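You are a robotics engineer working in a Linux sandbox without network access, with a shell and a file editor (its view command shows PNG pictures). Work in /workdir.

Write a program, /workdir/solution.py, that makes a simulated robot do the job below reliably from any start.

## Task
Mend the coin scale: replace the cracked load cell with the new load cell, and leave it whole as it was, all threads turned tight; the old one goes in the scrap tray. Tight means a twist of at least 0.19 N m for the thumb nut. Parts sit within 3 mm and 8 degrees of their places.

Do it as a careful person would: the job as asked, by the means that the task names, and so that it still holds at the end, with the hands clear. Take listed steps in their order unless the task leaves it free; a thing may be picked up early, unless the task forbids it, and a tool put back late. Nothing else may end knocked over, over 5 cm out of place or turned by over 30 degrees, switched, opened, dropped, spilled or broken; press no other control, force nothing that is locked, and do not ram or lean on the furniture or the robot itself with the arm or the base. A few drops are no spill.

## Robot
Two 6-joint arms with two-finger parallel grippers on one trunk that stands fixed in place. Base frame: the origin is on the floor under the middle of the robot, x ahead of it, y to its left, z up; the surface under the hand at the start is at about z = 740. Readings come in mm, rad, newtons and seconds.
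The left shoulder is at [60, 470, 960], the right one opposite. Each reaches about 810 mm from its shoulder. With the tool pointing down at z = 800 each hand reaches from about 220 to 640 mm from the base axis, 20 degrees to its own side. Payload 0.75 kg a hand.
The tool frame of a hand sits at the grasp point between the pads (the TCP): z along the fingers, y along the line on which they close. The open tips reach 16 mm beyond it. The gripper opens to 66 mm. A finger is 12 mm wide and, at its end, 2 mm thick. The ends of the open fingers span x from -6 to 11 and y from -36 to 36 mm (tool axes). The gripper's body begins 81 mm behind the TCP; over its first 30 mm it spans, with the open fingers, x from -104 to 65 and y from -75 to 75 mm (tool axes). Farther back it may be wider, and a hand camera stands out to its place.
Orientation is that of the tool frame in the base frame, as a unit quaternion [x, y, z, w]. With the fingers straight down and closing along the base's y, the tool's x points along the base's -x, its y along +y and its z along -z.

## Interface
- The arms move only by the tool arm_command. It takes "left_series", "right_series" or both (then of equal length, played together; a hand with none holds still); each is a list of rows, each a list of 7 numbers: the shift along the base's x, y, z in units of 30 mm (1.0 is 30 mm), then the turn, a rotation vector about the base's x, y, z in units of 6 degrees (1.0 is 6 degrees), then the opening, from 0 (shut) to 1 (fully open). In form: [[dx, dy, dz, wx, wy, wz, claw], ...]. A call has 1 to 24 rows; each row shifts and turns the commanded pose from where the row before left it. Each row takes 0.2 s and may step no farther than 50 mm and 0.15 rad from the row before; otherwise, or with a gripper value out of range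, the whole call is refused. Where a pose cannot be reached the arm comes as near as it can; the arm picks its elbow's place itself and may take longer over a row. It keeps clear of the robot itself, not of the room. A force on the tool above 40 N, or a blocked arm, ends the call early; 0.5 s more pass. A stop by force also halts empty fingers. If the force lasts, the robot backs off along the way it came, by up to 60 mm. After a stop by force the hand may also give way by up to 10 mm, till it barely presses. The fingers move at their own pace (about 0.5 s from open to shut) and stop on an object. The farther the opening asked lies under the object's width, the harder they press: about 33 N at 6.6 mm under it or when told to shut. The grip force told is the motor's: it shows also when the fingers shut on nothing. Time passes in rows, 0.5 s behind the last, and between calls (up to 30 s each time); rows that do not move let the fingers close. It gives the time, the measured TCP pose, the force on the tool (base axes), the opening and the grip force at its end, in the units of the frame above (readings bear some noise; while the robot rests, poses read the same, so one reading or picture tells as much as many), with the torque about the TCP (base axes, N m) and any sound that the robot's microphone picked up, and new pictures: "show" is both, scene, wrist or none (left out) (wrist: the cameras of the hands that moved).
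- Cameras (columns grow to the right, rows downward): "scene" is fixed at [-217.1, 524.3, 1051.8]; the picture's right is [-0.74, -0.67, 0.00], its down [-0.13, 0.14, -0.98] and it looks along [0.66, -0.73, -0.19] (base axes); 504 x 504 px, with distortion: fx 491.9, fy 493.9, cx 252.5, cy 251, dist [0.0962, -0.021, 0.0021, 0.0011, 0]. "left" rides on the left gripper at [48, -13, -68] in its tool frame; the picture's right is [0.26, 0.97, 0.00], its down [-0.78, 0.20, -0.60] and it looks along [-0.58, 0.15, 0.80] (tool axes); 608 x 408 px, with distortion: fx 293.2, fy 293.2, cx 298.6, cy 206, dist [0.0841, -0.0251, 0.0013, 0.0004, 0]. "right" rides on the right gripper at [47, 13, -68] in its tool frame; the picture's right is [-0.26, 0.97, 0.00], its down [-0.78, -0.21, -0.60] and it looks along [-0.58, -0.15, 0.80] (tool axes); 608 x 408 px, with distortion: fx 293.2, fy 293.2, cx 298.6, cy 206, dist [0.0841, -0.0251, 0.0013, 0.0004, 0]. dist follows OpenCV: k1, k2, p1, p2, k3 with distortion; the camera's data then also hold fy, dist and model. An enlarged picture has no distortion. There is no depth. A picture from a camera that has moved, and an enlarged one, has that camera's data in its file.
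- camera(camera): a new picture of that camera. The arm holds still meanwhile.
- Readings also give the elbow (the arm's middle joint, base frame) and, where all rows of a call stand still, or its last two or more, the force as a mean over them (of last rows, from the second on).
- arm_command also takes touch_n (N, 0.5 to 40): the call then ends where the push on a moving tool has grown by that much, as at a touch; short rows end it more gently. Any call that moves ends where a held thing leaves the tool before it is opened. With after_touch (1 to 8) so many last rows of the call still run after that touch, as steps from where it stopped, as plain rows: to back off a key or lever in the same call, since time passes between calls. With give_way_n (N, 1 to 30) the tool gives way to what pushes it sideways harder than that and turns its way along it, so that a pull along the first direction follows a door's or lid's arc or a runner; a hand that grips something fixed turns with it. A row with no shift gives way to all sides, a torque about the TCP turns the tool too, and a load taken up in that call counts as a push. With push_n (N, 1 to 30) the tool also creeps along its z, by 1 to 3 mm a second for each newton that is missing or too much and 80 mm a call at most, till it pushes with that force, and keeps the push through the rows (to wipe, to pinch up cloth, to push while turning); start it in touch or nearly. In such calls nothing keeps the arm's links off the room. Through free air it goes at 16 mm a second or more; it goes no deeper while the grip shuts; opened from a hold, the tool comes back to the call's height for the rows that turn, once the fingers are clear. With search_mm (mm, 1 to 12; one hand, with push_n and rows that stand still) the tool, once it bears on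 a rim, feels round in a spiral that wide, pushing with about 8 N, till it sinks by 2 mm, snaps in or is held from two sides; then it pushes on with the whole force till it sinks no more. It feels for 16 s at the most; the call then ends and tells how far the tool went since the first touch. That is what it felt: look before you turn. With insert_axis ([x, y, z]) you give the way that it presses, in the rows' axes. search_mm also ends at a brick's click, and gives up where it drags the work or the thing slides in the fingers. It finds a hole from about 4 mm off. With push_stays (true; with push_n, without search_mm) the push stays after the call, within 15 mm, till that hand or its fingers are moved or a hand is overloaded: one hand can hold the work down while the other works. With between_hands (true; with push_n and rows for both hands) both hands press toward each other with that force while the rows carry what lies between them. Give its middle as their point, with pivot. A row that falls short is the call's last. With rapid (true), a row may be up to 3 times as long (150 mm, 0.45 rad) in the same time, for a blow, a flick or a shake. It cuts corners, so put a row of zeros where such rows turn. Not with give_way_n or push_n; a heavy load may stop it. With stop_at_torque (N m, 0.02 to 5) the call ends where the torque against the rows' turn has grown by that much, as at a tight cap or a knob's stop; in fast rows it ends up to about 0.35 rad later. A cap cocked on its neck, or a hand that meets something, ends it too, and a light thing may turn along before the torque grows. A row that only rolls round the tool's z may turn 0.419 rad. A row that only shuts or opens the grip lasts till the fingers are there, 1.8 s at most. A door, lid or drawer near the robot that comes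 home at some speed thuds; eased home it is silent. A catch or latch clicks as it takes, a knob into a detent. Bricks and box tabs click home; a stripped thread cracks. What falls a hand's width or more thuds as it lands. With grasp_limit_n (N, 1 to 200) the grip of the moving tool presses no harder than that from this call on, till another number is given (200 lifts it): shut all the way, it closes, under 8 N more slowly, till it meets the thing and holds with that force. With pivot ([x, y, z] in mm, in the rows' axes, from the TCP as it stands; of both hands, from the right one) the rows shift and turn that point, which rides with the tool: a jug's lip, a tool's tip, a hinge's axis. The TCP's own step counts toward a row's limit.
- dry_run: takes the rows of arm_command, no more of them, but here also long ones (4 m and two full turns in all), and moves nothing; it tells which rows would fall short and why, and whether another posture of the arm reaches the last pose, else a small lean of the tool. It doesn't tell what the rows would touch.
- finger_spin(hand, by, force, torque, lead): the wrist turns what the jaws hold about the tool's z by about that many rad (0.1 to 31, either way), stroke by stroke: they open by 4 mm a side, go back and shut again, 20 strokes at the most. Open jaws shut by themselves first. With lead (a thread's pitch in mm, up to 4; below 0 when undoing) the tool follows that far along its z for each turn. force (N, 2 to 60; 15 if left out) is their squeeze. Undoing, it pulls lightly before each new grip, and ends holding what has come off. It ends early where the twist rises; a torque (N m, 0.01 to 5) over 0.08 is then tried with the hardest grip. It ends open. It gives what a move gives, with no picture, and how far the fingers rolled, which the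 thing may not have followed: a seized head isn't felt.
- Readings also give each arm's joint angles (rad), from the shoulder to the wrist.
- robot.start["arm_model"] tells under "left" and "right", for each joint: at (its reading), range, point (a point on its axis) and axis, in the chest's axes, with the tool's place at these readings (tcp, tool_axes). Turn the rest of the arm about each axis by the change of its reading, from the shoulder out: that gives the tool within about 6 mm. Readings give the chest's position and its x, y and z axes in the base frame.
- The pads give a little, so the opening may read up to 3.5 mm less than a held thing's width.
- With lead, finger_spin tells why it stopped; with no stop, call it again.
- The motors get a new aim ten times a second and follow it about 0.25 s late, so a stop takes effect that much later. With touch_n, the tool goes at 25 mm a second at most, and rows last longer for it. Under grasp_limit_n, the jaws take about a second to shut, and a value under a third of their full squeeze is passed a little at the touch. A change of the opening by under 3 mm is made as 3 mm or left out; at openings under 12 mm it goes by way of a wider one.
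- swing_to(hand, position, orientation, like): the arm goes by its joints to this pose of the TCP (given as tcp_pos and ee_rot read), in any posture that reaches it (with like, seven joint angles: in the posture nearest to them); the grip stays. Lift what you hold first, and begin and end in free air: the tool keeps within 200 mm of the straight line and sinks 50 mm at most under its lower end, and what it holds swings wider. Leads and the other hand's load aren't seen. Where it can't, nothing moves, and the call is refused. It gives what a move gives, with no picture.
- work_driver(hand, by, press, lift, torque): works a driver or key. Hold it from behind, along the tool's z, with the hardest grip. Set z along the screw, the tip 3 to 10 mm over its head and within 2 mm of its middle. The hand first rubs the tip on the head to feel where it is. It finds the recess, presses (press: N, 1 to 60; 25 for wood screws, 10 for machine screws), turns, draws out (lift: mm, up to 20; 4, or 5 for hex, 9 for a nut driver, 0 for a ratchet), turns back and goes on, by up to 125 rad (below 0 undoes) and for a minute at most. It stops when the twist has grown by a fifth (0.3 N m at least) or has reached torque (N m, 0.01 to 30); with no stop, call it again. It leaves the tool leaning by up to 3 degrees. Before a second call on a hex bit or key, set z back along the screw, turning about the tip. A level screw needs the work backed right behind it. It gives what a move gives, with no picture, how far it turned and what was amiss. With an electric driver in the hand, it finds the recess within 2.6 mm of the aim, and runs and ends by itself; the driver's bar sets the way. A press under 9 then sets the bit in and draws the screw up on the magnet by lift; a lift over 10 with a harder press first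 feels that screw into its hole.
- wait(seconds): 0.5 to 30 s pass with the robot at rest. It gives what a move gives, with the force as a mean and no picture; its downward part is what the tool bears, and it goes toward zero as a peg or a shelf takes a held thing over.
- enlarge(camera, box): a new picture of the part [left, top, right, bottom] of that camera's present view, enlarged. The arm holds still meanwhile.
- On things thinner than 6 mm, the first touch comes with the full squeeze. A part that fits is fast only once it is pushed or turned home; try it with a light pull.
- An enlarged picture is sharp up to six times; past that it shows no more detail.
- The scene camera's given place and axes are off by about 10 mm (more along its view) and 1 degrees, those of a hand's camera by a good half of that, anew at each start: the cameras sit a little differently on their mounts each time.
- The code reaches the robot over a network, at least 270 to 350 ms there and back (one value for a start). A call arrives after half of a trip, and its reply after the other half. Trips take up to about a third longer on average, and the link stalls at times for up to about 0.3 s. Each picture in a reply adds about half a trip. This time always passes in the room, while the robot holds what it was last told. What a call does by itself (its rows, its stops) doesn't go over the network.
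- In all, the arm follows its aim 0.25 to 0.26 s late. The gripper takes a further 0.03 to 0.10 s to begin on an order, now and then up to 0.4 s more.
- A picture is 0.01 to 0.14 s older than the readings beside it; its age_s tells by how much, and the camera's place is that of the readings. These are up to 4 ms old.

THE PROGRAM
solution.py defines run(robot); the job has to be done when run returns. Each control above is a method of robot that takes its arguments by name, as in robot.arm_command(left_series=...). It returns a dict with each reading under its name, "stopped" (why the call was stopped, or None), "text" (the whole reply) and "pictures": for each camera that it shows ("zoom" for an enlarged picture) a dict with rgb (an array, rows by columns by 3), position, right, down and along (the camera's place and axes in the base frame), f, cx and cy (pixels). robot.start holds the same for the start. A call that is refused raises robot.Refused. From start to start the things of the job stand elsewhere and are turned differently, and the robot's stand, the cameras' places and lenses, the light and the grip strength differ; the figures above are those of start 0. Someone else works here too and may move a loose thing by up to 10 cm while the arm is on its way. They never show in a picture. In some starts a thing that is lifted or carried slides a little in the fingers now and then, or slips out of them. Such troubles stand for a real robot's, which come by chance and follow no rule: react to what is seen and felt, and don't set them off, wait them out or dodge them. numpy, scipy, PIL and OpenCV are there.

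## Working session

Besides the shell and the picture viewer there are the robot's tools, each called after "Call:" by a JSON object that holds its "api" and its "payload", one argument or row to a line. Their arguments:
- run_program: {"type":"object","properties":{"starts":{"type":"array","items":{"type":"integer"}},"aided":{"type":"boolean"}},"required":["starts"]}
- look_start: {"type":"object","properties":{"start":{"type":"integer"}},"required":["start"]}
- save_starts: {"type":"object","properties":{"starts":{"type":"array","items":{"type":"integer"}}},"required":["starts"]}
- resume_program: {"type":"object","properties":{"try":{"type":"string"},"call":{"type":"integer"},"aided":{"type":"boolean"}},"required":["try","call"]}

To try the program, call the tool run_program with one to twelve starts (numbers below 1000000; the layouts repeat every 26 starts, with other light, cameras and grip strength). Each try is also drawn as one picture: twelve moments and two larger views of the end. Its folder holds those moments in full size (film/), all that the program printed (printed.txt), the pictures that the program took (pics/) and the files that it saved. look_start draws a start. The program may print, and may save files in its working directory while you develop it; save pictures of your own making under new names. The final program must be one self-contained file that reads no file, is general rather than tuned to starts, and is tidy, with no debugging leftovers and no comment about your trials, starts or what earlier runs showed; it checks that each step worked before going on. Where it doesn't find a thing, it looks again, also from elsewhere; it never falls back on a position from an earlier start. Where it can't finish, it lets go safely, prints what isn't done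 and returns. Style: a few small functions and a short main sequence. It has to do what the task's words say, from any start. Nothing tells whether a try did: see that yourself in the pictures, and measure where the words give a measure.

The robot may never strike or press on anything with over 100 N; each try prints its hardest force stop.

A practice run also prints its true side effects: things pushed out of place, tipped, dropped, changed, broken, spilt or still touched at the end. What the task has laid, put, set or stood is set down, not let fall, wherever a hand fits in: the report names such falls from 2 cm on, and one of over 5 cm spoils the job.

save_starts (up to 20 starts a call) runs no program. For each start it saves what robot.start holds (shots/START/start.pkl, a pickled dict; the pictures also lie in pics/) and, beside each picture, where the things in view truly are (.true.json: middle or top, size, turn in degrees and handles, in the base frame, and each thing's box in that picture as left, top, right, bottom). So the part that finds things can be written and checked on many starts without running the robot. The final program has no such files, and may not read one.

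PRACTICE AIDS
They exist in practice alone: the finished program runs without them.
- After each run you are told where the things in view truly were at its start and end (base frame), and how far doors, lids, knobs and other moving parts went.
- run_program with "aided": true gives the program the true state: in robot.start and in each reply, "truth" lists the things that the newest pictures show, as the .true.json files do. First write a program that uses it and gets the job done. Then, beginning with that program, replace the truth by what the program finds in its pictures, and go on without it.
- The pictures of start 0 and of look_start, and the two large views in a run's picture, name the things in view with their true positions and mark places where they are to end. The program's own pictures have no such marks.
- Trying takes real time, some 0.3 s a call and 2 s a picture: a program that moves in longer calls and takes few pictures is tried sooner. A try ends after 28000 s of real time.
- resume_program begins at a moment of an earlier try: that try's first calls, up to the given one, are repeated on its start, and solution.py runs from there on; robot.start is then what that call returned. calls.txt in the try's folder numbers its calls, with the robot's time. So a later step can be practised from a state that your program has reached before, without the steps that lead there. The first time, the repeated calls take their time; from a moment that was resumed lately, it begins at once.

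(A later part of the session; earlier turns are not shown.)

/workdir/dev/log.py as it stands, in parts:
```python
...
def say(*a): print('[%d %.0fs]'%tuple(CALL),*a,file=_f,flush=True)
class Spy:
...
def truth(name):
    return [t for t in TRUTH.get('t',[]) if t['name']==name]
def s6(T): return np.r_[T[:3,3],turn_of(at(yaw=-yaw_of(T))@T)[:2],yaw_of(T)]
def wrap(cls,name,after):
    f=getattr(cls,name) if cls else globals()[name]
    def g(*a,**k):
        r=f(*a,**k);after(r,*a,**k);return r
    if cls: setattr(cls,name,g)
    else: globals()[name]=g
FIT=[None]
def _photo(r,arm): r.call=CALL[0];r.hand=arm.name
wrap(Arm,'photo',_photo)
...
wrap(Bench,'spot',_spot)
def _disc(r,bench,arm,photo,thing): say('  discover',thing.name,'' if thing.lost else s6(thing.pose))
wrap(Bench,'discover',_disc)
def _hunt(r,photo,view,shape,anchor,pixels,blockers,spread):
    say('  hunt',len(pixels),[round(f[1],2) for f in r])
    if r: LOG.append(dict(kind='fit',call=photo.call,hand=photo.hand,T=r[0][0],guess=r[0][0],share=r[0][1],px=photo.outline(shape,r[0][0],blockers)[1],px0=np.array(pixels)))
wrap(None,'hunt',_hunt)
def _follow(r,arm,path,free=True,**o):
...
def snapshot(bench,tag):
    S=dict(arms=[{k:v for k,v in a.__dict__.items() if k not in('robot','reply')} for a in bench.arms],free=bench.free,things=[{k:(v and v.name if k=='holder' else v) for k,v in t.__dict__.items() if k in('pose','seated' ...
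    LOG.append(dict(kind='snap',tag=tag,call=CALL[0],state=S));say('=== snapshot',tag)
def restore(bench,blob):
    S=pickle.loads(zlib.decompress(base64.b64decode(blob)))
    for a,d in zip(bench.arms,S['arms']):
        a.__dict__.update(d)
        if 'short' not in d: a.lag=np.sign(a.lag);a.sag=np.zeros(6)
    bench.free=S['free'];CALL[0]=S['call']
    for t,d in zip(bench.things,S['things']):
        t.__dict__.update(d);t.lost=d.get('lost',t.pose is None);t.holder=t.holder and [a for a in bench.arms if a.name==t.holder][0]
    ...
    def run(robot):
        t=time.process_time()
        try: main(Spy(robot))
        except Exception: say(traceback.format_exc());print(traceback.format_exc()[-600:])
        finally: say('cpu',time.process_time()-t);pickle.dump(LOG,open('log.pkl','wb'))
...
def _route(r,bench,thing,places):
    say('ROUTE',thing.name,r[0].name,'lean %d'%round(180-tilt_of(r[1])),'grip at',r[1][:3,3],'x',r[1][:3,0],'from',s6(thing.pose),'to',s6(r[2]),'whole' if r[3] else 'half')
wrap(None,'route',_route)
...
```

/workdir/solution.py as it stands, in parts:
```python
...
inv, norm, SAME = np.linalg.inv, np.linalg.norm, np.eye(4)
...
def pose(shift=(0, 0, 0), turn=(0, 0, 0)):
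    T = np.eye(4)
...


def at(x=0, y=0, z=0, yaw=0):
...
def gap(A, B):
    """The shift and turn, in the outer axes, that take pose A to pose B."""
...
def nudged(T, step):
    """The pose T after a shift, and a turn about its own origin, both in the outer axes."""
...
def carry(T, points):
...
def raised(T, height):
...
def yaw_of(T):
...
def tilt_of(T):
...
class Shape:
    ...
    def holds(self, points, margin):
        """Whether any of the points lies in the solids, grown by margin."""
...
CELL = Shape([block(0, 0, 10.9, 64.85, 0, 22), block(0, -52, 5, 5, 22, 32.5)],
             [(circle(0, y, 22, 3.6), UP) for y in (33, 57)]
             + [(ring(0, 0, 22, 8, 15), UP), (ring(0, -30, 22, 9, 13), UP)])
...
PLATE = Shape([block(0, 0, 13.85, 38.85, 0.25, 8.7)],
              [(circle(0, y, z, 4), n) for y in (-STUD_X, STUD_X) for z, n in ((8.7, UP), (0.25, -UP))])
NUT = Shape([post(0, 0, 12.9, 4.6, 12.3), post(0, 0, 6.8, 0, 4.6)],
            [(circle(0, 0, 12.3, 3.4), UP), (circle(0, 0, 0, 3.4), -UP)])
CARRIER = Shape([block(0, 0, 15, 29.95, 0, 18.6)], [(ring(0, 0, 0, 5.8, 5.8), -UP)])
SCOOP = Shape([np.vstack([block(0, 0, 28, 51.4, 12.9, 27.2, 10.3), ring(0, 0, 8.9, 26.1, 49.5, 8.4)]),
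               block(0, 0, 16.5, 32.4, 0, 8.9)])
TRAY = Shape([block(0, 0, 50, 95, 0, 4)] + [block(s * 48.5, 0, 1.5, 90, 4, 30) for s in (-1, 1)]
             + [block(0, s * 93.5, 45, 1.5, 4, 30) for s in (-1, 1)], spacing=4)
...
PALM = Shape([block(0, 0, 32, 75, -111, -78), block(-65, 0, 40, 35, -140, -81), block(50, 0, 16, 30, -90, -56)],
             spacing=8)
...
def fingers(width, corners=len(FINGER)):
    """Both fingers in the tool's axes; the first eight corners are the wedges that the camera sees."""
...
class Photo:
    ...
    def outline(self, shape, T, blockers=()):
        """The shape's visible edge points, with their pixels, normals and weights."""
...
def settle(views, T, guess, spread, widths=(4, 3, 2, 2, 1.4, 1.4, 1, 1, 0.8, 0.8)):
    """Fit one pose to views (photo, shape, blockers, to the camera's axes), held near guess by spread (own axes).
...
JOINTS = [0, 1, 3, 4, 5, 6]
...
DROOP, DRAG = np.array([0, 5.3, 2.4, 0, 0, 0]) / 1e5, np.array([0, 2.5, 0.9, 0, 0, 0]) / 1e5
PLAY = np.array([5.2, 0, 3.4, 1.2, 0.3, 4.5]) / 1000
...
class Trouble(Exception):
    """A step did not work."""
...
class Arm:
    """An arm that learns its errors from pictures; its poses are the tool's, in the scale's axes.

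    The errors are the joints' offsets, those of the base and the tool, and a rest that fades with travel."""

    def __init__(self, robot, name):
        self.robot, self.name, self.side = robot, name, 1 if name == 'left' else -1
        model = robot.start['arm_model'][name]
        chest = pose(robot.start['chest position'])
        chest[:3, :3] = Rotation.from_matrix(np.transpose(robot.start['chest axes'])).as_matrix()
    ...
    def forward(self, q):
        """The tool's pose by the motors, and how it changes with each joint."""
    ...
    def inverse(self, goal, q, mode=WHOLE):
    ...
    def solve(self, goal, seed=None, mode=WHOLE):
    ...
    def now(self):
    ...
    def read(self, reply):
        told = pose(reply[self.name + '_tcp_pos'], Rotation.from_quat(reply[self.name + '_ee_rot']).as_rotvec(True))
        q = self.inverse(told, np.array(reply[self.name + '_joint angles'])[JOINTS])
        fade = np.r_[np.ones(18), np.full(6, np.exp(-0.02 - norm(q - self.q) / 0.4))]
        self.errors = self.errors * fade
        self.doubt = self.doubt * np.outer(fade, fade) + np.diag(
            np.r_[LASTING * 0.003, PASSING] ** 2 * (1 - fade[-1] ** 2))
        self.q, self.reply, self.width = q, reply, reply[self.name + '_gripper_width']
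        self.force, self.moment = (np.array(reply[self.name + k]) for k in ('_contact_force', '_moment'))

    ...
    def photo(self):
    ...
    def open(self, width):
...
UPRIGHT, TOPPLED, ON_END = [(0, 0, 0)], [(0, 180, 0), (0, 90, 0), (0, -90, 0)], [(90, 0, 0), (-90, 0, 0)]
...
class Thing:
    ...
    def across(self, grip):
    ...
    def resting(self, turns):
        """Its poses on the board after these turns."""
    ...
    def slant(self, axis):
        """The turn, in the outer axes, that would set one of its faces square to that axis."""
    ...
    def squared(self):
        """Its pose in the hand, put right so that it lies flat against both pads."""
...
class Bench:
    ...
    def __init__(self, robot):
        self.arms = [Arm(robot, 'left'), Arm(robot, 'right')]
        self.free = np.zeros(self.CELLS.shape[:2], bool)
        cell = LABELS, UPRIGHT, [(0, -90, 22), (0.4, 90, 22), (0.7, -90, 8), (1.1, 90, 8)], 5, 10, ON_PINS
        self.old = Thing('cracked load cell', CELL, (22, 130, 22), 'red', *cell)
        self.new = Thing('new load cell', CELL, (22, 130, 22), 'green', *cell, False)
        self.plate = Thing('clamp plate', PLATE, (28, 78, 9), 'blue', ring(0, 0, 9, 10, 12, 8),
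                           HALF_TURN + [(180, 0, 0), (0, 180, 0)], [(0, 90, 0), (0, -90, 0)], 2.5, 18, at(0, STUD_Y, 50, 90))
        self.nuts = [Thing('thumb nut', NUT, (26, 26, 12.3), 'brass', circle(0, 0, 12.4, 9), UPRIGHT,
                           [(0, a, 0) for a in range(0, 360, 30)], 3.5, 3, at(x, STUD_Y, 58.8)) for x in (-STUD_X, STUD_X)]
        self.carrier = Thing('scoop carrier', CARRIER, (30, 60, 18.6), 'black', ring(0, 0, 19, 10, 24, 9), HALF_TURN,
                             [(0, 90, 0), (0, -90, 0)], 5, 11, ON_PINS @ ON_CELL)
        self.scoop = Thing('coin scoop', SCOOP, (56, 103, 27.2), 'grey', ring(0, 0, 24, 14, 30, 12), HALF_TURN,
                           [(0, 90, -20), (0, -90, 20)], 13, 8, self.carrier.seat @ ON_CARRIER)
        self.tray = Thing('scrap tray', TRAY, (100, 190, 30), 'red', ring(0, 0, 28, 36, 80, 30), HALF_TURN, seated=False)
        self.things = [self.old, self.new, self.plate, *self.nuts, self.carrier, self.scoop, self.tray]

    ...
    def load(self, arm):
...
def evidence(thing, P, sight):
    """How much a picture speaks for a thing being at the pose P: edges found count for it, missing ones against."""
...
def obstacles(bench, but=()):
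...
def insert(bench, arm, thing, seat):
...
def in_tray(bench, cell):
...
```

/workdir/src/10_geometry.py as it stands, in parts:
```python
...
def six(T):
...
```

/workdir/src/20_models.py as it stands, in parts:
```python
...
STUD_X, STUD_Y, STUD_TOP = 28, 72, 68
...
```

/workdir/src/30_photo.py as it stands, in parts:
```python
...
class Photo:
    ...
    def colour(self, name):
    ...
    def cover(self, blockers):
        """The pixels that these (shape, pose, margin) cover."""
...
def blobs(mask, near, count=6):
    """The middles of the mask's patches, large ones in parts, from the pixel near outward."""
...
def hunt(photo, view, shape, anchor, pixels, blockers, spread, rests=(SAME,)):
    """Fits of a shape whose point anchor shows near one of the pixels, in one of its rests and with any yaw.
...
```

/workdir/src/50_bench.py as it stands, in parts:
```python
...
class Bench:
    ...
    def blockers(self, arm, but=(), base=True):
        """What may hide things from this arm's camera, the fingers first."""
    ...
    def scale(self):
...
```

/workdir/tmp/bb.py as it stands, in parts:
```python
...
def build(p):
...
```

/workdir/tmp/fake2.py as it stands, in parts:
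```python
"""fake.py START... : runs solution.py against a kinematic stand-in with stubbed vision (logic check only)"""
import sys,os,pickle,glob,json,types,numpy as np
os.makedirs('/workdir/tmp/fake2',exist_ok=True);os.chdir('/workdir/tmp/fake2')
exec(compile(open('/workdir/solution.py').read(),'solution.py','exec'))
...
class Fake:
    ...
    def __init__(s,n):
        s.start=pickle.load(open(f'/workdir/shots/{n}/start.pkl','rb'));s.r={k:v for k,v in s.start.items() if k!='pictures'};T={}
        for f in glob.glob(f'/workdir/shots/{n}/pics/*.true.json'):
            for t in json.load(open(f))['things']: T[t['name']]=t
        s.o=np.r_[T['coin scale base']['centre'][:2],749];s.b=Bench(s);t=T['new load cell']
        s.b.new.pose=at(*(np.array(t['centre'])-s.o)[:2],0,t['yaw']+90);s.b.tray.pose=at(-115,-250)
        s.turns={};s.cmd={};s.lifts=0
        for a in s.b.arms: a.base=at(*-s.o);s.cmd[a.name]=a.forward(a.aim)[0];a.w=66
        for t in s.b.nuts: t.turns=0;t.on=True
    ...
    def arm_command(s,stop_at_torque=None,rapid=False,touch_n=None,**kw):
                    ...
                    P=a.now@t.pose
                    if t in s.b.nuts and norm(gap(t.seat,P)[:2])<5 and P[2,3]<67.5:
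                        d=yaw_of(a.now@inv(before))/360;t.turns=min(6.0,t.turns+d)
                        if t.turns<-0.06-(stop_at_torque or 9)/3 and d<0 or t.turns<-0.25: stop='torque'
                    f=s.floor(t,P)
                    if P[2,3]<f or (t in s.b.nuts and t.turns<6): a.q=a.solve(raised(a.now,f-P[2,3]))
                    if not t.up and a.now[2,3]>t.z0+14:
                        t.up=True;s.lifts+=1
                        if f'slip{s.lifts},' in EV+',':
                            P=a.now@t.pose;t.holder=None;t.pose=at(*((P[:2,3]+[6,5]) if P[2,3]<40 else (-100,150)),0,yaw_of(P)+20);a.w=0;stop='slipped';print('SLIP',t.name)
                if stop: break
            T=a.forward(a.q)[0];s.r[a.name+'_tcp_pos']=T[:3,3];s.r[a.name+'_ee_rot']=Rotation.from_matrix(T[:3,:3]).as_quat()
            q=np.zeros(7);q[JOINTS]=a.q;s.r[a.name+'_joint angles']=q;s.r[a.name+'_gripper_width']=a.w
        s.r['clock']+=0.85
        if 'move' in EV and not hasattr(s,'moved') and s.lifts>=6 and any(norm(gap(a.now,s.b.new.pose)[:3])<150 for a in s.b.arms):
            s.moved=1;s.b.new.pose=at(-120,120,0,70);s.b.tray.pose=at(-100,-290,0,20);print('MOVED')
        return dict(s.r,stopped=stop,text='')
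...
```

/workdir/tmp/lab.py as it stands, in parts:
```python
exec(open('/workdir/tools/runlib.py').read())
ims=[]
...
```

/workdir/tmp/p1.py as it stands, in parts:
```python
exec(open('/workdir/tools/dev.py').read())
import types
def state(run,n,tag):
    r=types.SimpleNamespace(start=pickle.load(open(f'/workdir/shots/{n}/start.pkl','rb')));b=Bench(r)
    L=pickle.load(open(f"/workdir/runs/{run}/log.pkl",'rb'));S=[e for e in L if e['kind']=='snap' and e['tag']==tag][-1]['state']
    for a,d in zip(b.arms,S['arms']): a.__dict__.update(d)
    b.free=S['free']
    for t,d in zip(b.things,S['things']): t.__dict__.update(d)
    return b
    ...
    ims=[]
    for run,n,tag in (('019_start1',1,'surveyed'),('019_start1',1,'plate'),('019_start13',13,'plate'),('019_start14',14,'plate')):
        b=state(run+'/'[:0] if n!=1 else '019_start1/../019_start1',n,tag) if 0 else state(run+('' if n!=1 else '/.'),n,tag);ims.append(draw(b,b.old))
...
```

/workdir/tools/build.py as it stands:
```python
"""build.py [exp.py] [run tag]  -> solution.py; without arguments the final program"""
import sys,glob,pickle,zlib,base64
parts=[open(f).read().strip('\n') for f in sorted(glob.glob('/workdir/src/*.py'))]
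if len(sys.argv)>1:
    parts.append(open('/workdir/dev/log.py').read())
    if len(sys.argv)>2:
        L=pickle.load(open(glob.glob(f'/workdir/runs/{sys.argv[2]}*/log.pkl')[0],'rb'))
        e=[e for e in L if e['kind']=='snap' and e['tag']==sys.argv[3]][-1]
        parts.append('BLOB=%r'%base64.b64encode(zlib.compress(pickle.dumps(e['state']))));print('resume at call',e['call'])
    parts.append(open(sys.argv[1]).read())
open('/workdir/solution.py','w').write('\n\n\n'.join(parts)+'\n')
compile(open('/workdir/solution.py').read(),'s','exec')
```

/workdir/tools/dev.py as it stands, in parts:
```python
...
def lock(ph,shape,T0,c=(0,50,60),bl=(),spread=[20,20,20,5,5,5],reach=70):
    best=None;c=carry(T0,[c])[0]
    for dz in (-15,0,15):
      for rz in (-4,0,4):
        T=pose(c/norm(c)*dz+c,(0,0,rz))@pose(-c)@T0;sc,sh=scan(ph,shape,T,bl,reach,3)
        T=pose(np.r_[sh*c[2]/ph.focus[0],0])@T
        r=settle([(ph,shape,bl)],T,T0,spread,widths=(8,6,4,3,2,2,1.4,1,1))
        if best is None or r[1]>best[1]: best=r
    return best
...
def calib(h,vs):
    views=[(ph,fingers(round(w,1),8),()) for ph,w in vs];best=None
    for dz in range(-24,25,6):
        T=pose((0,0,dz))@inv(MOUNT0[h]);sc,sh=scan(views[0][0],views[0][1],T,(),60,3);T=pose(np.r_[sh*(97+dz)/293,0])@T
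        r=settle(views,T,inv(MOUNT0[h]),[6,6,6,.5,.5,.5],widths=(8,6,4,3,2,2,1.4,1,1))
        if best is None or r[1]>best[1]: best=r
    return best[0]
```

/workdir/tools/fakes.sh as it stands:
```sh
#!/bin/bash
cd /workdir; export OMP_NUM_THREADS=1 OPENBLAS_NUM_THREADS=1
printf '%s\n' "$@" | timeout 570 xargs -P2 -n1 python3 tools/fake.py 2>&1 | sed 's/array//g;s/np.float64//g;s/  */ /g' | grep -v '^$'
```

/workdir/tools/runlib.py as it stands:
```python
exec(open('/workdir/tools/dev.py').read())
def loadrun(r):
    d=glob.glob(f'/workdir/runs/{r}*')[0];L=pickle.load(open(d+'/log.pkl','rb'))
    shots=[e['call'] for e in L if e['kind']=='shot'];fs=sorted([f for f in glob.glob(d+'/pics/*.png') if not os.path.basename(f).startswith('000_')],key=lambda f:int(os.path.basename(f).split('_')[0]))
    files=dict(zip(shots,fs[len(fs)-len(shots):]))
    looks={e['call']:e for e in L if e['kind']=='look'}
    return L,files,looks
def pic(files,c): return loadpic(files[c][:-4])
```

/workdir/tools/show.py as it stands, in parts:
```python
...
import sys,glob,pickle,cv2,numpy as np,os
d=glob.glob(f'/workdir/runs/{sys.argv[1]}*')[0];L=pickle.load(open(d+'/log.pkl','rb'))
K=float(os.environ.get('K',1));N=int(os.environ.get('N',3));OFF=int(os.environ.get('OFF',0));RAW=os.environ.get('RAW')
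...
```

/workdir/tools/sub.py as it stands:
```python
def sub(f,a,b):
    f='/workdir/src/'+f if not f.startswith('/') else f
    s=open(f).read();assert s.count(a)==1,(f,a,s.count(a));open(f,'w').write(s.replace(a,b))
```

```bash
cd /workdir && cat > tmp/ed.py <<'EOF'
exec(open('/workdir/tools/sub.py').read())
f='/workdir/dev/log.py'
sub(f,"""def _disc(r,bench,arm,photo,thing): say('  discover',thing.name,'' if thing.lost else s6(thing.pose))
wrap(Bench,'discover',_disc)
def _hunt(r,photo,view,shape,anchor,pixels,blockers,spread):""","""def _disc(r,thing,sights,turns):
    say('  discover',thing.name,r,s6(thing.pose),'up',thing.pose[2,:3],'truth',[(t['centre'],t['yaw']) for t in truth(thing.name)])
    LOG.append(dict(kind='disc',call=CALL[0],name=thing.name,pose=thing.pose,found=r,sights=[(p.call,p.hand,[(NAMES.get(id(s),p.width),T,m) for s,T,m in b],v) for p,b,v in sights]))
    for p,b,v in sights if r else (): LOG.append(dict(kind='fit',call=p.call,hand=p.hand,T=v@thing.pose,guess=v@thing.pose,share=evidence(thing,thing.pose,(p,b,v)),px=p.outline(thing.shape,v@thing.pose,b)[1]))
NAMES={id(globals()[k]):k for k in 'BASE CELL PLATE NUT CARRIER SCOOP TRAY'.split()}
wrap(None,'discover',_disc)
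def _hunt(r,photo,view,shape,anchor,pixels,blockers,spread,rests=None):""")
sub(f,"""    if r: LOG.append(dict(kind='fit',call=photo.call,hand=photo.hand,T=r[0][0],guess=r[0][0],share=r[0][1],px=photo.outline(shape,r[0][0],blockers)[1],px0=np.array(pixels)))
""","")
sub(f,"r.call=CALL[0];r.hand=arm.name","r.call=CALL[0];r.hand=arm.name;r.width=round(arm.width)")
sub(f,"if k in('pose','seated','holder','lost')","if k in('pose','seated','holder','lost','seat','width')")
sub(f,"say('ROUTE',thing.name,r[0].name,'lean %d'%round(180-tilt_of(r[1])),","say('ROUTE',thing.name,r[0].name,'tilts %d %d'%(180-tilt_of(thing.pose@r[1]),180-tilt_of(r[2]@r[1])),'up',thing.pose[2,:3].round(1),r[2][2,:3].round(1),")
open(f,'a').write('''def _tight(r,s,torque): say('TIGHT',s.nut.seat[0,3],torque,'turned %.0f'%r,'height %.2f'%s.height)
wrap(Spinner,'tighten',_tight)
_init=Trouble.__init__
def _tr(s,*a): say('TROUBLE',*a,[f.name for f in traceback.extract_stack()[-8:-1] if f.name!='g']);_init(s,*a)
Trouble.__init__=_tr
BENCH=[None];STEP=[0];SKIP=[0];BLOB=globals().get('BLOB')
_attempt,_survey=attempt,survey
def attempt(bench,step,*things):
    STEP[0]+=1
    if STEP[0]<=SKIP[0]: return
    _attempt(bench,step,*things);snapshot(bench,'s%d'%STEP[0]);say('DONE',STEP[0],step.__name__,things[0].name)
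def survey(bench):
    if BLOB:
        restore(bench,BLOB);SKIP[0]=int(TAG[1:])
        for a in bench.arms: a.read(a.robot.start)
    else: _survey(bench);snapshot(bench,'s0')
''')
sub('/workdir/tools/build.py',"""print('resume at call',e['call'])""","""print('resume at call',e['call']);parts.insert(-2,parts.pop()+';TAG=%r'%sys.argv[3])""")
sub('/workdir/tools/dev.py',"r=settle([(ph,shape,bl)],T,T0","r=settle([(ph,shape,bl,SAME)],T,T0")
sub('/workdir/tools/dev.py',"fingers(round(w,1),8),())","fingers(round(w,1),8),(),SAME)")
EOF
python3 tmp/ed.py; echo 'run=harness(run)' > exp/e11.py
cat > tools/fake.py <<'EOF'
"""fake.py START... : runs solution.py against a kinematic stand-in with stubbed vision (logic check only)
EV=slipK (K-th lift), move ; REST=index into UPRIGHT+TOPPLED+ON_END"""
import sys,os,pickle,glob,json,types,numpy as np
os.makedirs('/workdir/tmp/fake',exist_ok=True);os.chdir('/workdir/tmp/fake')
exec(compile(open('/workdir/solution.py').read(),'solution.py','exec'))
EV=os.environ.get('EV','');rng=np.random.default_rng(int(os.environ.get('SEED',0)));ALL=UPRIGHT+TOPPLED+ON_END
class Refused(Exception): pass
def flat(t,P):
    old=t.pose;t.pose=P;M=P@t.middle;M=nudged(M,np.r_[0,0,0,t.slant(2)]);t.pose=old
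    h=t.size[2]/2 if abs(M[2,2])>0.9 else t.size[0]/2 if t.shape is NUT else np.abs(M[2,:3])@t.size/2
    return M@inv(t.middle),M[2,3]-h
class Fake:
    Refused=Refused
    def __init__(s,n):
        s.start=pickle.load(open(f'/workdir/shots/{n}/start.pkl','rb'));s.r={k:v for k,v in s.start.items() if k!='pictures'};T={}
        for f in glob.glob(f'/workdir/shots/{n}/pics/*.true.json'):
            for t in json.load(open(f))['things']: T[t['name']]=t
        s.o=np.r_[T['coin scale base']['centre'][:2],749];s.b=Bench(s);t=T['new load cell']
        s.b.new.pose=at(*(np.array(t['centre'])-s.o)[:2],0,t['yaw']+90);s.b.tray.pose=at(-115,-250);s.b.new.lost=s.b.tray.lost=False;s.b.free[2:-4,2:-2]=True
        s.turns={};s.cmd={};s.lifts=0
        for a in s.b.arms: a.base=at(*-s.o);s.cmd[a.name]=a.forward(a.aim)[0];a.w=66
        for t in s.b.nuts: t.turns=0;t.on=True
    def floor(s,t,P):
        if norm(gap(t.seat,P)[:2])<5: return t.seat[2,3]+(0 if t not in s.b.nuts else min(t.turns,6))
        return 4 if norm(gap(s.b.tray.pose,P@t.middle)[:2])<40 else 0
    def somewhere(s,t,xy,rest):
        for k in range(999):
            P=at(*(xy+rng.normal(0,15+k/3,2)),0,rng.uniform(0,360))@t.resting([rest])[0];pts=carry(P,t.shape.points)
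            if pts[:,0].min()>-185 and pts[:,0].max()<90 and not any(sh.holds(carry(inv(Q),pts),float(os.environ.get('GAP',12))) for sh,Q in obstacles(s.b,[t])): return P
    def arm_command(s,stop_at_torque=None,rapid=False,touch_n=None,**kw):
        stop=None
        for a in s.b.arms:
            rows=kw.get(a.name+'_series')
            if rows is None: continue
            assert 1<=len(rows)<=24
            for r in rows:
                r=np.array(r);k=3 if rapid else 1;s.r['clock']+=0.2
                assert norm(r[:3])*30<=50*k and norm(r[3:6])*6<=8.594*k and 0<=r[6]<=1,r
                s.cmd[a.name]=nudged(s.cmd[a.name],np.r_[r[:3]*30,r[3:6]*6]);aim=a.inverse(s.cmd[a.name],a.q);lev=a.forward(aim)[1][2]
                c=aim-DROOP*lev+rng.normal(0,0.001,6);band=PLAY+DRAG*abs(lev);before=a.now;a.q=np.clip(a.q,c-band,c+band)
                if (a.q<a.limits[:,0]).any() or (a.q>a.limits[:,1]).any(): print('LIMIT',a.name,a.q,s.r['clock'])
                want=r[6]*66;held=s.b.load(a)
                if held and want>held[0].width:
                    t=held[0];t.holder=None;P,low=flat(t,a.now@t.pose);f=s.floor(t,P)
                    if low-f>3: print('FALL',t.name,low-f)
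                    t.pose=raised(P,f-low);held=[]
                    if t in s.b.nuts and f>50: t.pose[:2,3]=t.seat[:2,3]
                if not held and want<a.w:
                    for t in sorted(s.b.things[:-1],key=lambda t:-t.size[0]):
                        G=inv(t.pose)@a.now;p=carry(G,[(0,0,12)]);w=t.across(G)
                        if not t.holder and want<w<a.w and t.shape.holds(p,1): t.pose,t.holder,t.width=inv(G),a,w;t.pose=t.squared();held=[t];t.z0=a.now[2,3];t.up=False;break
                a.w=held[0].width-0.6 if held else want
                for t in held:
                    P=a.now@t.pose
                    if t in s.b.nuts and norm(gap(t.seat,P)[:2])<5 and P[2,3]<67.5:
                        d=yaw_of(a.now@inv(before))/360;t.turns=min(6.0,t.turns+d)
                        if d<0 and stop_at_torque and t.turns<-stop_at_torque/3: stop='torque';t.turns-=d
                    f=s.floor(t,P);low=flat(t,P)[1]
                    if low<f or (t in s.b.nuts and t.turns<5.9): a.q=a.solve(raised(a.now,f-low))
                    if not t.up and a.now[2,3]>t.z0+14:
                        t.up=True;s.lifts+=1
                        if f'slip{s.lifts},' in EV+',':
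                            P=a.now@t.pose;t.holder=None;t.pose=s.somewhere(t,P[:2,3],ALL[int(os.environ.get('REST',0))]);a.w=0;stop='slipped';print('SLIP',t.name,t.pose[:2,3].round())
                if not held and carry(a.now,PALM.points)[:,2].min()<-2: print('PALM',s.r['clock'])
                if stop: break
            T=a.forward(a.q)[0];s.r[a.name+'_tcp_pos']=T[:3,3];s.r[a.name+'_ee_rot']=Rotation.from_matrix(T[:3,:3]).as_quat()
            q=np.zeros(7);q[JOINTS]=a.q;s.r[a.name+'_joint angles']=q;s.r[a.name+'_gripper_width']=a.w
        s.r['clock']+=0.85
        if 'move' in EV and not hasattr(s,'moved') and s.lifts>=6 and any(norm(gap(a.now,s.b.new.pose)[:3])<150 for a in s.b.arms):
            s.moved=1;s.b.new.pose=s.somewhere(s.b.new,s.b.new.pose[:2,3]+rng.normal(0,50,2),ALL[0]);print('MOVED',s6(s.b.new.pose).round())
        return dict(s.r,stopped=stop,text='')
    def camera(s,camera): s.r['clock']+=0.9;return dict(s.r,pictures={camera:None},text='')
class Photo:
    def __init__(s,p): pass
def twin(t): return F.b.things[B[0].things.index(t)]
def true(t): return t.holder.now@t.pose if t.holder else t.pose
def spot(b,arm,photo,t,guess,spread,reach=0):
    P=true(twin(t));P=inv(arm.now)@P if t.holder else P
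    if t.shape is NUT: P=P@at(yaw=yaw_of(inv(P)@guess))
    ok=norm(gap(P,guess)[:3])<3+3*max(spread[:3]) and norm(gap(P,guess)[3:])<25
    if ok: t.pose=P
    say('  spot',t.name,ok);return ok
def discover(t,sights,turns):
    P=true(twin(t));ok=any(norm(gap(P,inv(v))[:2])<190 for _,_,v in sights)
    if ok: t.pose=P@at(yaw=np.degrees(np.arctan2(-P[2,0],P[2,1]))) if t.shape is NUT else P
    say('  discover',t.name,ok);return ok
B=[None]
def chart(b,arm,photo): b.free[2:-4,2:-2]=True
def calibrate_camera(arm): arm.mount=np.eye(4);return True
def find_scale(b,arm): B[0]=b;arm.base=at(*-F.o);return True
Bench.spot,Bench.chart,Bench.sight_scale=spot,chart,lambda *a:True
for n in map(int,sys.argv[1:]):
    rng=np.random.default_rng(n+100*int(os.environ.get('SEED',0)));_f=open(f'log_{n}.txt','w');F=Fake(n);t0=time.time();run(F)
    good=all(norm(gap(t.seat,true(t))[:3+3*(t.shape is not NUT)])<4 for t in F.b.things[1:-1]) and in_tray(F.b,F.b.old)
    print(n,'OK' if good else [(t.name.split()[-1],true(t)[:3,3].round(),round(yaw_of(true(t)))) for t in F.b.things],'%.0fs'%F.r['clock'],'calls',CALL[0],'cpu %.0f'%(time.time()-t0),[round(t.turns,2) for t in F.b.nuts],flush=True);CALL[0]=STEP[0]=0
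EOF
python3 tools/build.py exp/e11.py && tools/fakes.sh 0 1 13 2
```

```text
1 OK 778s calls 391 cpu 9 [(-0.09), (-0.1)]
0 OK 934s calls 448 cpu 12 [(-0.1), (-0.1)]
13 OK 756s calls 380 cpu 9 [(-0.1), (-0.1)]
2 OK 1137s calls 545 cpu 19 [(-0.09), (-0.09)]
```

```bash
cd /workdir && for c in "slip2 1" "slip2 2" "slip3 1" "slip7 2"; do set -- $c; echo == $c; EV=$1 REST=$2 tools/fakes.sh 0 13; grep -h ROUTE tmp/fake/log_13.txt | grep half | cut -c1-260; done
```

```text
< truncated: earlier output is in /tmp/bash_jobs.1000/632100499cec/stdout >
2.36 -3.51 0.12 0.42] 222.599999999997
LIMIT left [ 0.57 0.18 2.35 -3.88 0.14 0.7 ] 222.799999999997
LIMIT left [ 0.55 0.19 2.35 -4.13 0.17 0.88] 222.999999999997
LIMIT left [ 0.53 0.19 2.34 -4.31 0.2 0.99] 223.19999999999698
LIMIT left [ 0.52 0.19 2.33 -4.43 0.22 1.06] 224.24999999999696
LIMIT left [ 0.5 0.2 2.32 -4.52 0.25 1.1 ] 224.44999999999695
LIMIT left [ 0.49 0.2 2.32 -4.59 0.27 1.13] 224.64999999999694
LIMIT left [ 0.48 0.21 2.31 -4.64 0.29 1.14] 224.84999999999692
LIMIT left [ 0.48 0.21 2.3 -4.67 0.3 1.15] 225.0499999999969
LIMIT left [ 0.47 0.21 2.3 -4.69 0.31 1.16] 225.2499999999969
LIMIT left [ 0.47 0.21 2.3 -4.7 0.32 1.16] 225.4499999999969
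LIMIT left [ 0.47 0.21 2.3 -4.69 0.32 1.15] 225.64999999999688
LIMIT left [ 0.47 0.23 2.3 -4.65 0.32 1.11] 225.84999999999687
LIMIT left [ 0.47 0.25 2.3 -4.6 0.33 1.05] 226.04999999999686
LIMIT left [ 0.47 0.27 2.3 -4.53 0.34 0.97] 226.24999999999685
LIMIT left [ 0.46 0.3 2.3 -4.45 0.34 0.89] 226.44999999999683
LIMIT left [ 0.46 0.32 2.31 -4.37 0.35 0.8 ] 226.64999999999682
LIMIT left [ 0.46 0.35 2.31 -4.29 0.36 0.73] 226.8499999999968
LIMIT left [ 0.47 0.37 2.31 -4.23 0.36 0.67] 227.0499999999968
LIMIT left [ 0.47 0.38 2.31 -4.2 0.37 0.63] 227.2499999999968
LIMIT left [ 0.47 0.39 2.31 -4.18 0.37 0.61] 227.44999999999678
LIMIT left [ 0.47 0.41 2.31 -4.05 0.35 0.47] 229.39999999999677
LIMIT left [ 0.47 0.43 2.3 -4.01 0.36 0.44] 229.59999999999675
LIMIT left [ 0.47 0.43 2.3 -4.03 0.37 0.45] 230.64999999999674
LIMIT left [ 0.47 0.43 2.3 -4.05 0.37 0.47] 231.69999999999672
LIMIT left [ 0.47 0.43 2.3 -4.07 0.38 0.49] 232.7499999999967
LIMIT left [ 0.47 0.45 2.3 -4.01 0.39 0.43] 234.6999999999967
LIMIT left [ 0.47 0.48 2.3 -3.98 0.41 0.4 ] 234.89999999999668
LIMIT left [ 0.47 0.48 2.3 -3.99 0.41 0.41] 235.94999999999666
LIMIT left [ 0.47 0.48 2.3 -4. 0.41 0.42] 236.99999999999665
LIMIT left [ 0.47 0.48 2.3 -4. 0.41 0.42] 238.04999999999663
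LIMIT left [ 0.47 0.48 2.3 -4. 0.41 0.42] 239.0999999999966
LIMIT left [ 0.47 0.48 2.3 -3.99 0.41 0.42] 239.2999999999966
LIMIT left [ 0.47 0.47 2.3 -3.99 0.4 0.42] 240.34999999999658
LIMIT left [ 0.47 0.46 2.3 -4.02 0.39 0.44] 240.54999999999657
LIMIT left [ 0.47 0.44 2.3 -4.05 0.38 0.48] 240.74999999999656
LIMIT left [ 0.47 0.43 2.3 -4.06 0.37 0.49] 240.94999999999655
LIMIT left [ 0.47 0.43 2.31 -4.05 0.37 0.49] 242.89999999999654
LIMIT left [ 0.47 0.42 2.31 -4.08 0.37 0.51] 243.09999999999653
LIMIT left [ 0.47 0.4 2.31 -4.13 0.36 0.55] 243.29999999999652
LIMIT left [ 0.46 0.38 2.31 -4.19 0.35 0.62] 243.4999999999965
LIMIT left [ 0.46 0.35 2.31 -4.27 0.35 0.7 ] 243.6999999999965
LIMIT left [ 0.46 0.32 2.3 -4.35 0.34 0.78] 243.89999999999648
LIMIT left [ 0.46 0.29 2.3 -4.43 0.32 0.87] 244.09999999999647
LIMIT left [ 0.46 0.26 2.3 -4.5 0.31 0.95] 244.29999999999646
LIMIT left [ 0.46 0.24 2.3 -4.57 0.3 1.02] 244.49999999999645
LIMIT left [ 0.47 0.22 2.3 -4.63 0.29 1.09] 244.69999999999644
LIMIT left [ 0.47 0.2 2.3 -4.67 0.28 1.13] 244.89999999999642
LIMIT left [ 0.47 0.19 2.29 -4.7 0.27 1.16] 245.0999999999964
LIMIT left [ 0.47 0.19 2.29 -4.71 0.27 1.18] 245.2999999999964
LIMIT left [ 0.47 0.19 2.29 -4.71 0.27 1.18] 245.4999999999964
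LIMIT left [ 0.48 0.19 2.29 -4.72 0.28 1.18] 245.69999999999638
LIMIT left [ 0.48 0.19 2.29 -4.74 0.28 1.19] 245.89999999999637
LIMIT left [ 0.48 0.19 2.28 -4.76 0.29 1.19] 246.09999999999636
LIMIT left [ 0.48 0.19 2.28 -4.79 0.3 1.2 ] 246.29999999999634
LIMIT left [ 0.48 0.19 2.27 -4.82 0.31 1.22] 246.49999999999633
LIMIT left [ 0.48 0.2 2.26 -4.87 0.32 1.23] 246.69999999999632
LIMIT left [ 0.48 0.2 2.25 -4.91 0.34 1.24] 246.8999999999963
LIMIT left [ 0.48 0.21 2.24 -4.96 0.36 1.26] 247.0999999999963
LIMIT left [ 0.48 0.22 2.22 -5.01 0.38 1.27] 247.2999999999963
LIMIT left [ 0.49 0.22 2.2 -5.07 0.4 1.29] 248.34999999999627
LIMIT left [ 0.49 0.23 2.18 -5.13 0.43 1.31] 248.54999999999626
LIMIT left [ 0.5 0.24 2.16 -5.19 0.45 1.33] 248.74999999999625
LIMIT left [ 0.51 0.25 2.13 -5.25 0.48 1.34] 248.94999999999624
LIMIT l
Still running in the background as job /tmp/bash_jobs.1000/632100499cec (pid 5220).
```

```bash
cd /workdir && cat > tmp/v1.py <<'EOF'
exec(open('/workdir/tools/runlib.py').read())
import types,time
for n in map(int,sys.argv[1:]):
    L,files,looks=loadrun(f'019_start{n}/')
    r=types.SimpleNamespace(start=pickle.load(open(f'/workdir/shots/{n}/start.pkl','rb')));b=Bench(r)
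    S=[e for e in L if e['kind']=='snap' and e['tag']=='surveyed'][-1]
    ref={i:d['pose'] for i,d in enumerate(S['state']['things'])}
    for hand in ('right','left'):
        calls=[c for c in sorted(looks) if c<=S['call'] and looks[c]['hand']==hand];sights=[]
        for k,c in enumerate(calls):
            e=looks[c];ph=pic(files,c);arm=types.SimpleNamespace(view=e['view'],mount=e['mount'],width=e['width'])
            if k==0:
                t0=time.time();bl=[(fingers(66),arm.mount,1.0)];px=blobs(ph.colour('blue')&~ph.cover(bl),ph.middle,10)
                f=hunt(ph,e['view']@pose((20,-30,8),(2,-2,10)),b.scale(),np.array([0,STUD_Y,57]),px,bl,(30,30,30,6,6,10))
                print(n,hand,'scale',len(px),[round(x[1],2) for x in f],six(inv(e['view'])@f[0][0]).round(1),'%.1fs'%(time.time()-t0))
            else: sights.append((ph,b.blockers(arm),e['view']))
        for t in (b.new,b.tray):
            if t.lost:
                t0=time.time();t.lost=not discover(t,sights,UPRIGHT);print('  ',t.name,not t.lost,gap(ref[b.things.index(t)],t.pose).round(1),'%.1fs'%(time.time()-t0),flush=True)
EOF
export OMP_NUM_THREADS=1 OPENBLAS_NUM_THREADS=1; (python3 tmp/v1.py 0 1 2 3 > tmp/o1 2>&1 &  python3 tmp/v1.py 6 13 14 22 > tmp/o2 2>&1; wait); cat tmp/o1 tmp/o2
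```

```text
Traceback (most recent call last):
  File "/workdir/tmp/v1.py", line 4, in <module>
    L,files,looks=loadrun(f'019_start{n}/')
                  ~~~~~~~^^^^^^^^^^^^^^^^^^
  File "<string>", line 3, in loadrun
NotADirectoryError: [Errno 20] Not a directory: '/workdir/runs/019_start0/log.txt/log.pkl'
Traceback (most recent call last):
  File "/workdir/tmp/v1.py", line 4, in <module>
    L,files,looks=loadrun(f'019_start{n}/')
                  ~~~~~~~^^^^^^^^^^^^^^^^^^
  File "<string>", line 3, in loadrun
NotADirectoryError: [Errno 20] Not a directory: '/workdir/runs/019_start6/log.txt/log.pkl'
```

```bash
cd /workdir && kill -- -$(cat /tmp/bash_jobs.1000/632100499cec/pid); grep -v LIMIT /tmp/bash_jobs.1000/632100499cec/stdout | cut -c1-250 | head -50
sed -i "s|d=glob.glob(f'/workdir/runs/{r}\*')\[0\]|d=sorted(glob.glob(f'/workdir/runs/{r}*'))[0]|" tools/runlib.py; sed -i "s|d=glob.glob(f'/workdir/runs/{sys.argv\[1\]}\*')\[0\]|d=sorted(glob.glob(f'/workdir/runs/{sys.argv[1]}*'))[0]|" tools/show.py; sed -i "s|glob.glob(f'/workdir/runs/{sys.argv\[2\]}\*/log.pkl')\[0\]|sorted(glob.glob(f'/workdir/runs/{sys.argv[2]}*'))[0]+'/log.pkl'|" tools/build.py; sed -i "s|019_start{n}/|019_start{n}|" tmp/v1.py
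python3 - <<'EOF'
import pickle,numpy as np
np.set_printoptions(suppress=True,precision=2)
s=pickle.load(open('/workdir/shots/0/start.pkl','rb'));m=s['arm_model']['left']
for k in ('at','range','point','axis'): print(k,np.array(m[k]).tolist())
EOF
```

```text
== slip2 1
SLIP scoop carrier [ 22. -163.]
Trouble: the scoop carrier is not in the fingers.
Trouble: the scoop carrier did not get to its place.
Trouble: the scoop carrier did not get to its place.
Trouble: the scoop carrier did not get to its place.
Trouble: the scoop carrier did not get to its place.
Trouble: the scoop carrier did not get to its place.
Trouble: the scoop carrier did not get to its place.
Trouble: the scoop carrier did not get to its place.
Stopped: a step keeps failing. Not done: take off the carrier, undo one nut, undo the other nut, take off the plate, scrap the cracked cell, fit the new cell, fit the plate, screw on one nut, screw on the other nut, tighten the nuts, fit the carrier,
13 [('cell', ([ 0., 27., 28.]), 0), ('cell', ([-25., 232., 0.]), 69), ('plate', ([ 0., 72., 50.]), 90), ('nut', ([-28., 72., 59.]), 0), ('nut', ([28., 72., 59.]), 0), ('carrier', ([-134., -80., 30.]), 90), ('scoop', ([-124., 80., 0.]), 0), ('tray', (
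SLIP scoop carrier [-127. -99.]
Trouble: the scoop carrier is not in the fingers.
Trouble: the scoop carrier did not get to its place.
Trouble: the scoop carrier did not get to its place.
Trouble: the scoop carrier did not get to its place.
Trouble: the scoop carrier did not get to its place.
Trouble: the scoop carrier did not get to its place.
Trouble: the scoop carrier did not get to its place.
Trouble: the scoop carrier did not get to its place.
Stopped: a step keeps failing. Not done: take off the carrier, undo one nut, undo the other nut, take off the plate, scrap the cracked cell, fit the new cell, fit the plate, screw on one nut, screw on the other nut, tighten the nuts, fit the carrier,
0 [('cell', ([ 0., 27., 28.]), 0), ('cell', ([-110., 242., 0.]), 12), ('plate', ([ 0., 72., 50.]), 90), ('nut', ([-28., 72., 59.]), 0), ('nut', ([28., 72., 59.]), 0), ('carrier', ([-133., 15., 30.]), 90), ('scoop', ([ -3., -176., -0.]), 0), ('tray', 
[59 130s] ROUTE scoop carrier right tilts 35 55 up [-0.  0. -1.] [0. 1. 0.] grip at [-0.    6.88  0.37] x [-0.   -0.82 -0.57] from [  22.19 -162.51   18.6   -94.06  153.47    0.  ] to [-133.3  -80.    30.    90.     0.    90. ] half
[74 162s] ROUTE scoop carrier left tilts 0 0 up [0. 1. 0.] [0. 1. 0.] grip at [-0.  10.9  9.3] x [-0. -0.  1.] from [-133.33  -80.34   30.     90.     -0.     89.91] to [-133.3  -80.    30.    90.     0.    90. ] half
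[89 194s] ROUTE scoop carrier left tilts 0 0 up [-0.  1. -0.] [0. 1. 0.] grip at [ 0.  10.9  9.3] x [ 1. -0.  0.] from [-133.44  -80.76   30.     90.      0.     89.99] to [-133.3  -80.    30.    90.     0.    90. ] half
[102 213s] ROUTE scoop carrier left tilts 0 0 up [-0.  1.  0.] [0. 1. 0.] grip at [ 0.  10.9  9.3] x [ 1. -0.  0.] from [-133.02  -80.86   30.     90.      0.     89.89] to [-133.3  -80.    30.    90.     0.    90. ] half
[115 230s] ROUTE scoop carrier left tilts 0 0 up [ 0.  1. -0.] [0. 1. 0.] grip at [ 0.  10.9  9.3] x [ 1. -0.  0.] from [-133.52  -79.53   30.     90.     -0.     90.1 ] to [-133.3  -80.    30.    90.     0.    90. ] half
[129 250s] ROUTE scoop carrier left tilts 0 0 up [-0.  1.  0.] [0. 1. 0.] grip at [ 0.  10.9  9.3] x [ 1. -0.  0.] from [-133.06  -80.55   30.     90.      0.     89.9 ] to [-133.3  -80.    30.    90.     0.    90. ] half
[142 267s] ROUTE scoop carrier left tilts 0 0 up [-0.  1.  0.] [0. 1. 0.] grip at [ 0.  10.9  9.3] x [ 1. -0.  0.] from [-132.96  -80.67   30.     90.      0.     90.02] to [-133.3  -80.    30.    90.     0.    90. ] half
[155 284s] ROUTE scoop carrier left tilts 0 0 up [ 0.  1. -0.] [0. 1. 0.] grip at [ 0.  10.9  9.3] x [ 1. -0.  0.] from [-133.57  -79.87   30.     90.     -0.     90.05] to [-133.3  -80.    30.    90.     0.    90. ] half
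[168 302s] ROUTE scoop carrier left tilts 0 0 up [-0.  1.  0.] [0. 1. 0.] grip at [-0.  10.9  9.3] x [-0. -0.  1.] from [-132.95  -80.33   30.     90.      0.     89.86] to [-133.3  -80.    30.    90.     0.    90. ] half
[181 320s] ROUTE scoop carrier left tilts 0 0 up [-0.  1. -0.] [0. 1. 0.] grip at [ 0.  10.9  9.3] x [ 1. -0.  0.] from [-133.36  -80.57   30.     90.      0.     89.99] to [-133.3  -80.    30.    90.     0.    90. ] half
[195 341s] ROUTE scoop carrier left tilts 0 0 up [-0.  1.  0.] [0. 1. 0.] grip at [ 0.  10.9  9.3] x [ 1. -0.  0.] from [-132.95  -80.82   30.     90.      0.     89.91] to [-133.3  -80.    30.    90.     0.    90. ] half
[208 358s] ROUTE scoop carrier left tilts 0 0 up [ 0.  1. -0.] [0. 1. 0.] grip at [-0.  10.9  9.3] x [-0. -0.  1.] from [-133.4   -80.11   30.     90.      0.     89.96] to [-133.3  -80.    30.    90.     0.    90. ] half
[221 377s] ROUTE scoop carrier left tilts 0 0 up [ 0.  1. -0.] [0. 1. 0.] grip at [-0.  10.9  9.3] x [-0. -0.  1.] from [-133.68  -79.98   30.     90.     -0.     89.97] to [-133.3  -80.    30.    90.     0.    90. ] half
[234 394s] ROUTE scoop carrier left tilts 0 0 up [0. 1. 0.] [0. 1. 0.] grip at [-0.  10.9  9.3] x [-0. -0.  1.] from [-133.61  -80.24   30.     90.     -0.     89.99] to [-133.3  -80.    30.    90.     0.    90. ] half
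[247 412s] ROUTE scoop carrier left tilts 0 0 up [ 0.  1. -0.] [0. 1. 0.] grip at [-0.  10.9  9.3] x [-0. -0.  1.] from [-134.02  -79.72   30.     90.     -0.     90.  ] to [-133.3  -80.    30.    90.     0.    90. ] half
[261 431s] ROUTE scoop carrier left tilts 0 0 up [-0.  1.  0.] [0. 1. 0.] grip at [-0.  10.9  9.3] x [-0. -0.  1.] from [-133.71  -80.2    30.     90.      0.     89.93] to [-133.3  -80.    30.    90.     0.    90. ] half
[274 448s] ROUTE scoop carrier left tilts 0 0 up [-0.  1.  0.] [0. 1. 0.] grip at [-0.  10.9  9.3] x [-0. -0.  1.] from [-133.2   -80.35   30.     90.      0.     89.9 ] to [-133.3  -80.    30.    90.     0.    90. ] half
[287 466s] ROUTE scoop carrier left tilts 0 0 up [-0.  1.  0.] [0. 1. 0.] grip at [ 0.  10.9  9.3] x [ 1. -0.  0.] from [-133.37  -80.37   30.     90.      0.     89.97] to [-133.3  -80.    30.    90.     0.    90. ] half
[300 484s] ROUTE scoop carrier left tilts 0 0 up [-0.  1.  0.] [0. 1. 0.] grip at [-0.  10.9  9.3] x [-0. -0.  1.] from [-133.58  -80.34   30.     90.      0.     89.95] to [-133.3  -80.    30.    90.     0.    90. ] half
[313 503s] ROUTE scoop carrier left tilts 0 0 up [-0.  1. -0.] [0. 1. 0.] grip at [-0.  10.9  9.3] x [-0. -0.  1.] from [-134.06  -80.23   30.     90.      0.     90.  ] to [-133.3  -80.    30.    90.     0.    90. ] half
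[327 522s] ROUTE scoop carrier left tilts 0 0 up [-0.  1.  0.] [0. 1. 0.] grip at [ 0.  10.9  9.3] x [ 1. -0.  0.] from [-131.95  -79.72   30.     90.      0.     89.98] to [-133.3  -80.    30.    90.     0.    90. ] half
[340 541s] ROUTE scoop carrier left tilts 0 0 up [-0.  1.  0.] [0. 1. 0.] grip at [-0.  10.9  9.3] x [-0. -0.  1.] from [-132.43  -80.68   30.     90.      0.     90.  ] to [-133.3  -80.    30.    90.     0.    90. ] half
[353 560s] ROUTE scoop carrier left tilts 0 0 up [0. 1. 0.] [0. 1. 0.] grip at [-0.  10.9  9.3] x [-0. -0.  1.] from [-133.17  -79.71   30.     90.     -0.     90.06] to [-133.3  -80.    30.    90.     0.    90. ] half
[366 577s] ROUTE scoop carrier left tilts 0 0 up [-0.  1.  0.] [0. 1. 0.] grip at [ 0.  10.9  9.3] x [ 1. -0.  0.] from [-132.92  -80.47   30.     90.      0.     90.05] to [-133.3  -80.    30.    90.     0.    90. ] half
[379 596s] ROUTE scoop carrier left tilts 0 0 up [0. 1. 0.] [0. 1. 0.] grip at [-0.  10.9  9.3] x [-0. -0.  1.] from [-133.13  -79.89   30.     90.     -0.     89.97] to [-133.3  -80.    30.    90.     0.    90. ] half
[393 617s] ROUTE scoop carrier left tilts 0 0 up [ 0.  1. -0.] [0. 1. 0.] grip at [-0.  10.9  9.3] x [-0. -0.  1.] from [-133.48  -79.79   30.     90.     -0.     90.02] to [-133.3  -80.    30.    90.     0.    90. ] half
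[406 634s] ROUTE scoop carrier left tilts 0 0 up [-0.  1.  0.] [0. 1. 0.] grip at [-0.  10.9  9.3] x [-0. -0.  1.] from [-133.46  -80.03   30.     90.      0.     90.01] to [-133.3  -80.    30.    90.     0.    90. ] half
at [1.03987, 0.14312, 0.00017, 1.30359, 0.00209, 1.71671, 1.0369]
range [[-3.05433, 3.05433], [-1.81514, 1.22173], [0.0, 0.0], [0.03491, 3.10669], [-3.05433, 3.05433], [-1.8326, 2.19911], [-3.05433, 3.05433]]
point [[60.0, 470.0, -48.1], [60.0, 470.0, 0.0], [60.0, 470.0, 0.0], [111.5, 382.3, 288.4], [212.0, 211.1, 313.2], [262.3, 125.6, 325.6], [260.9, 127.4, 220.9]]
axis [[0.0, 0.0, -1.0], [0.8623, 0.5064, 0.0], [0.0, 0.0, 0.0], [0.8623, 0.5064, 0.0], [-0.5025, 0.8557, -0.1238], [0.8624, 0.5061, -0.0022], [0.0129, -0.0178, 0.9998]]
```

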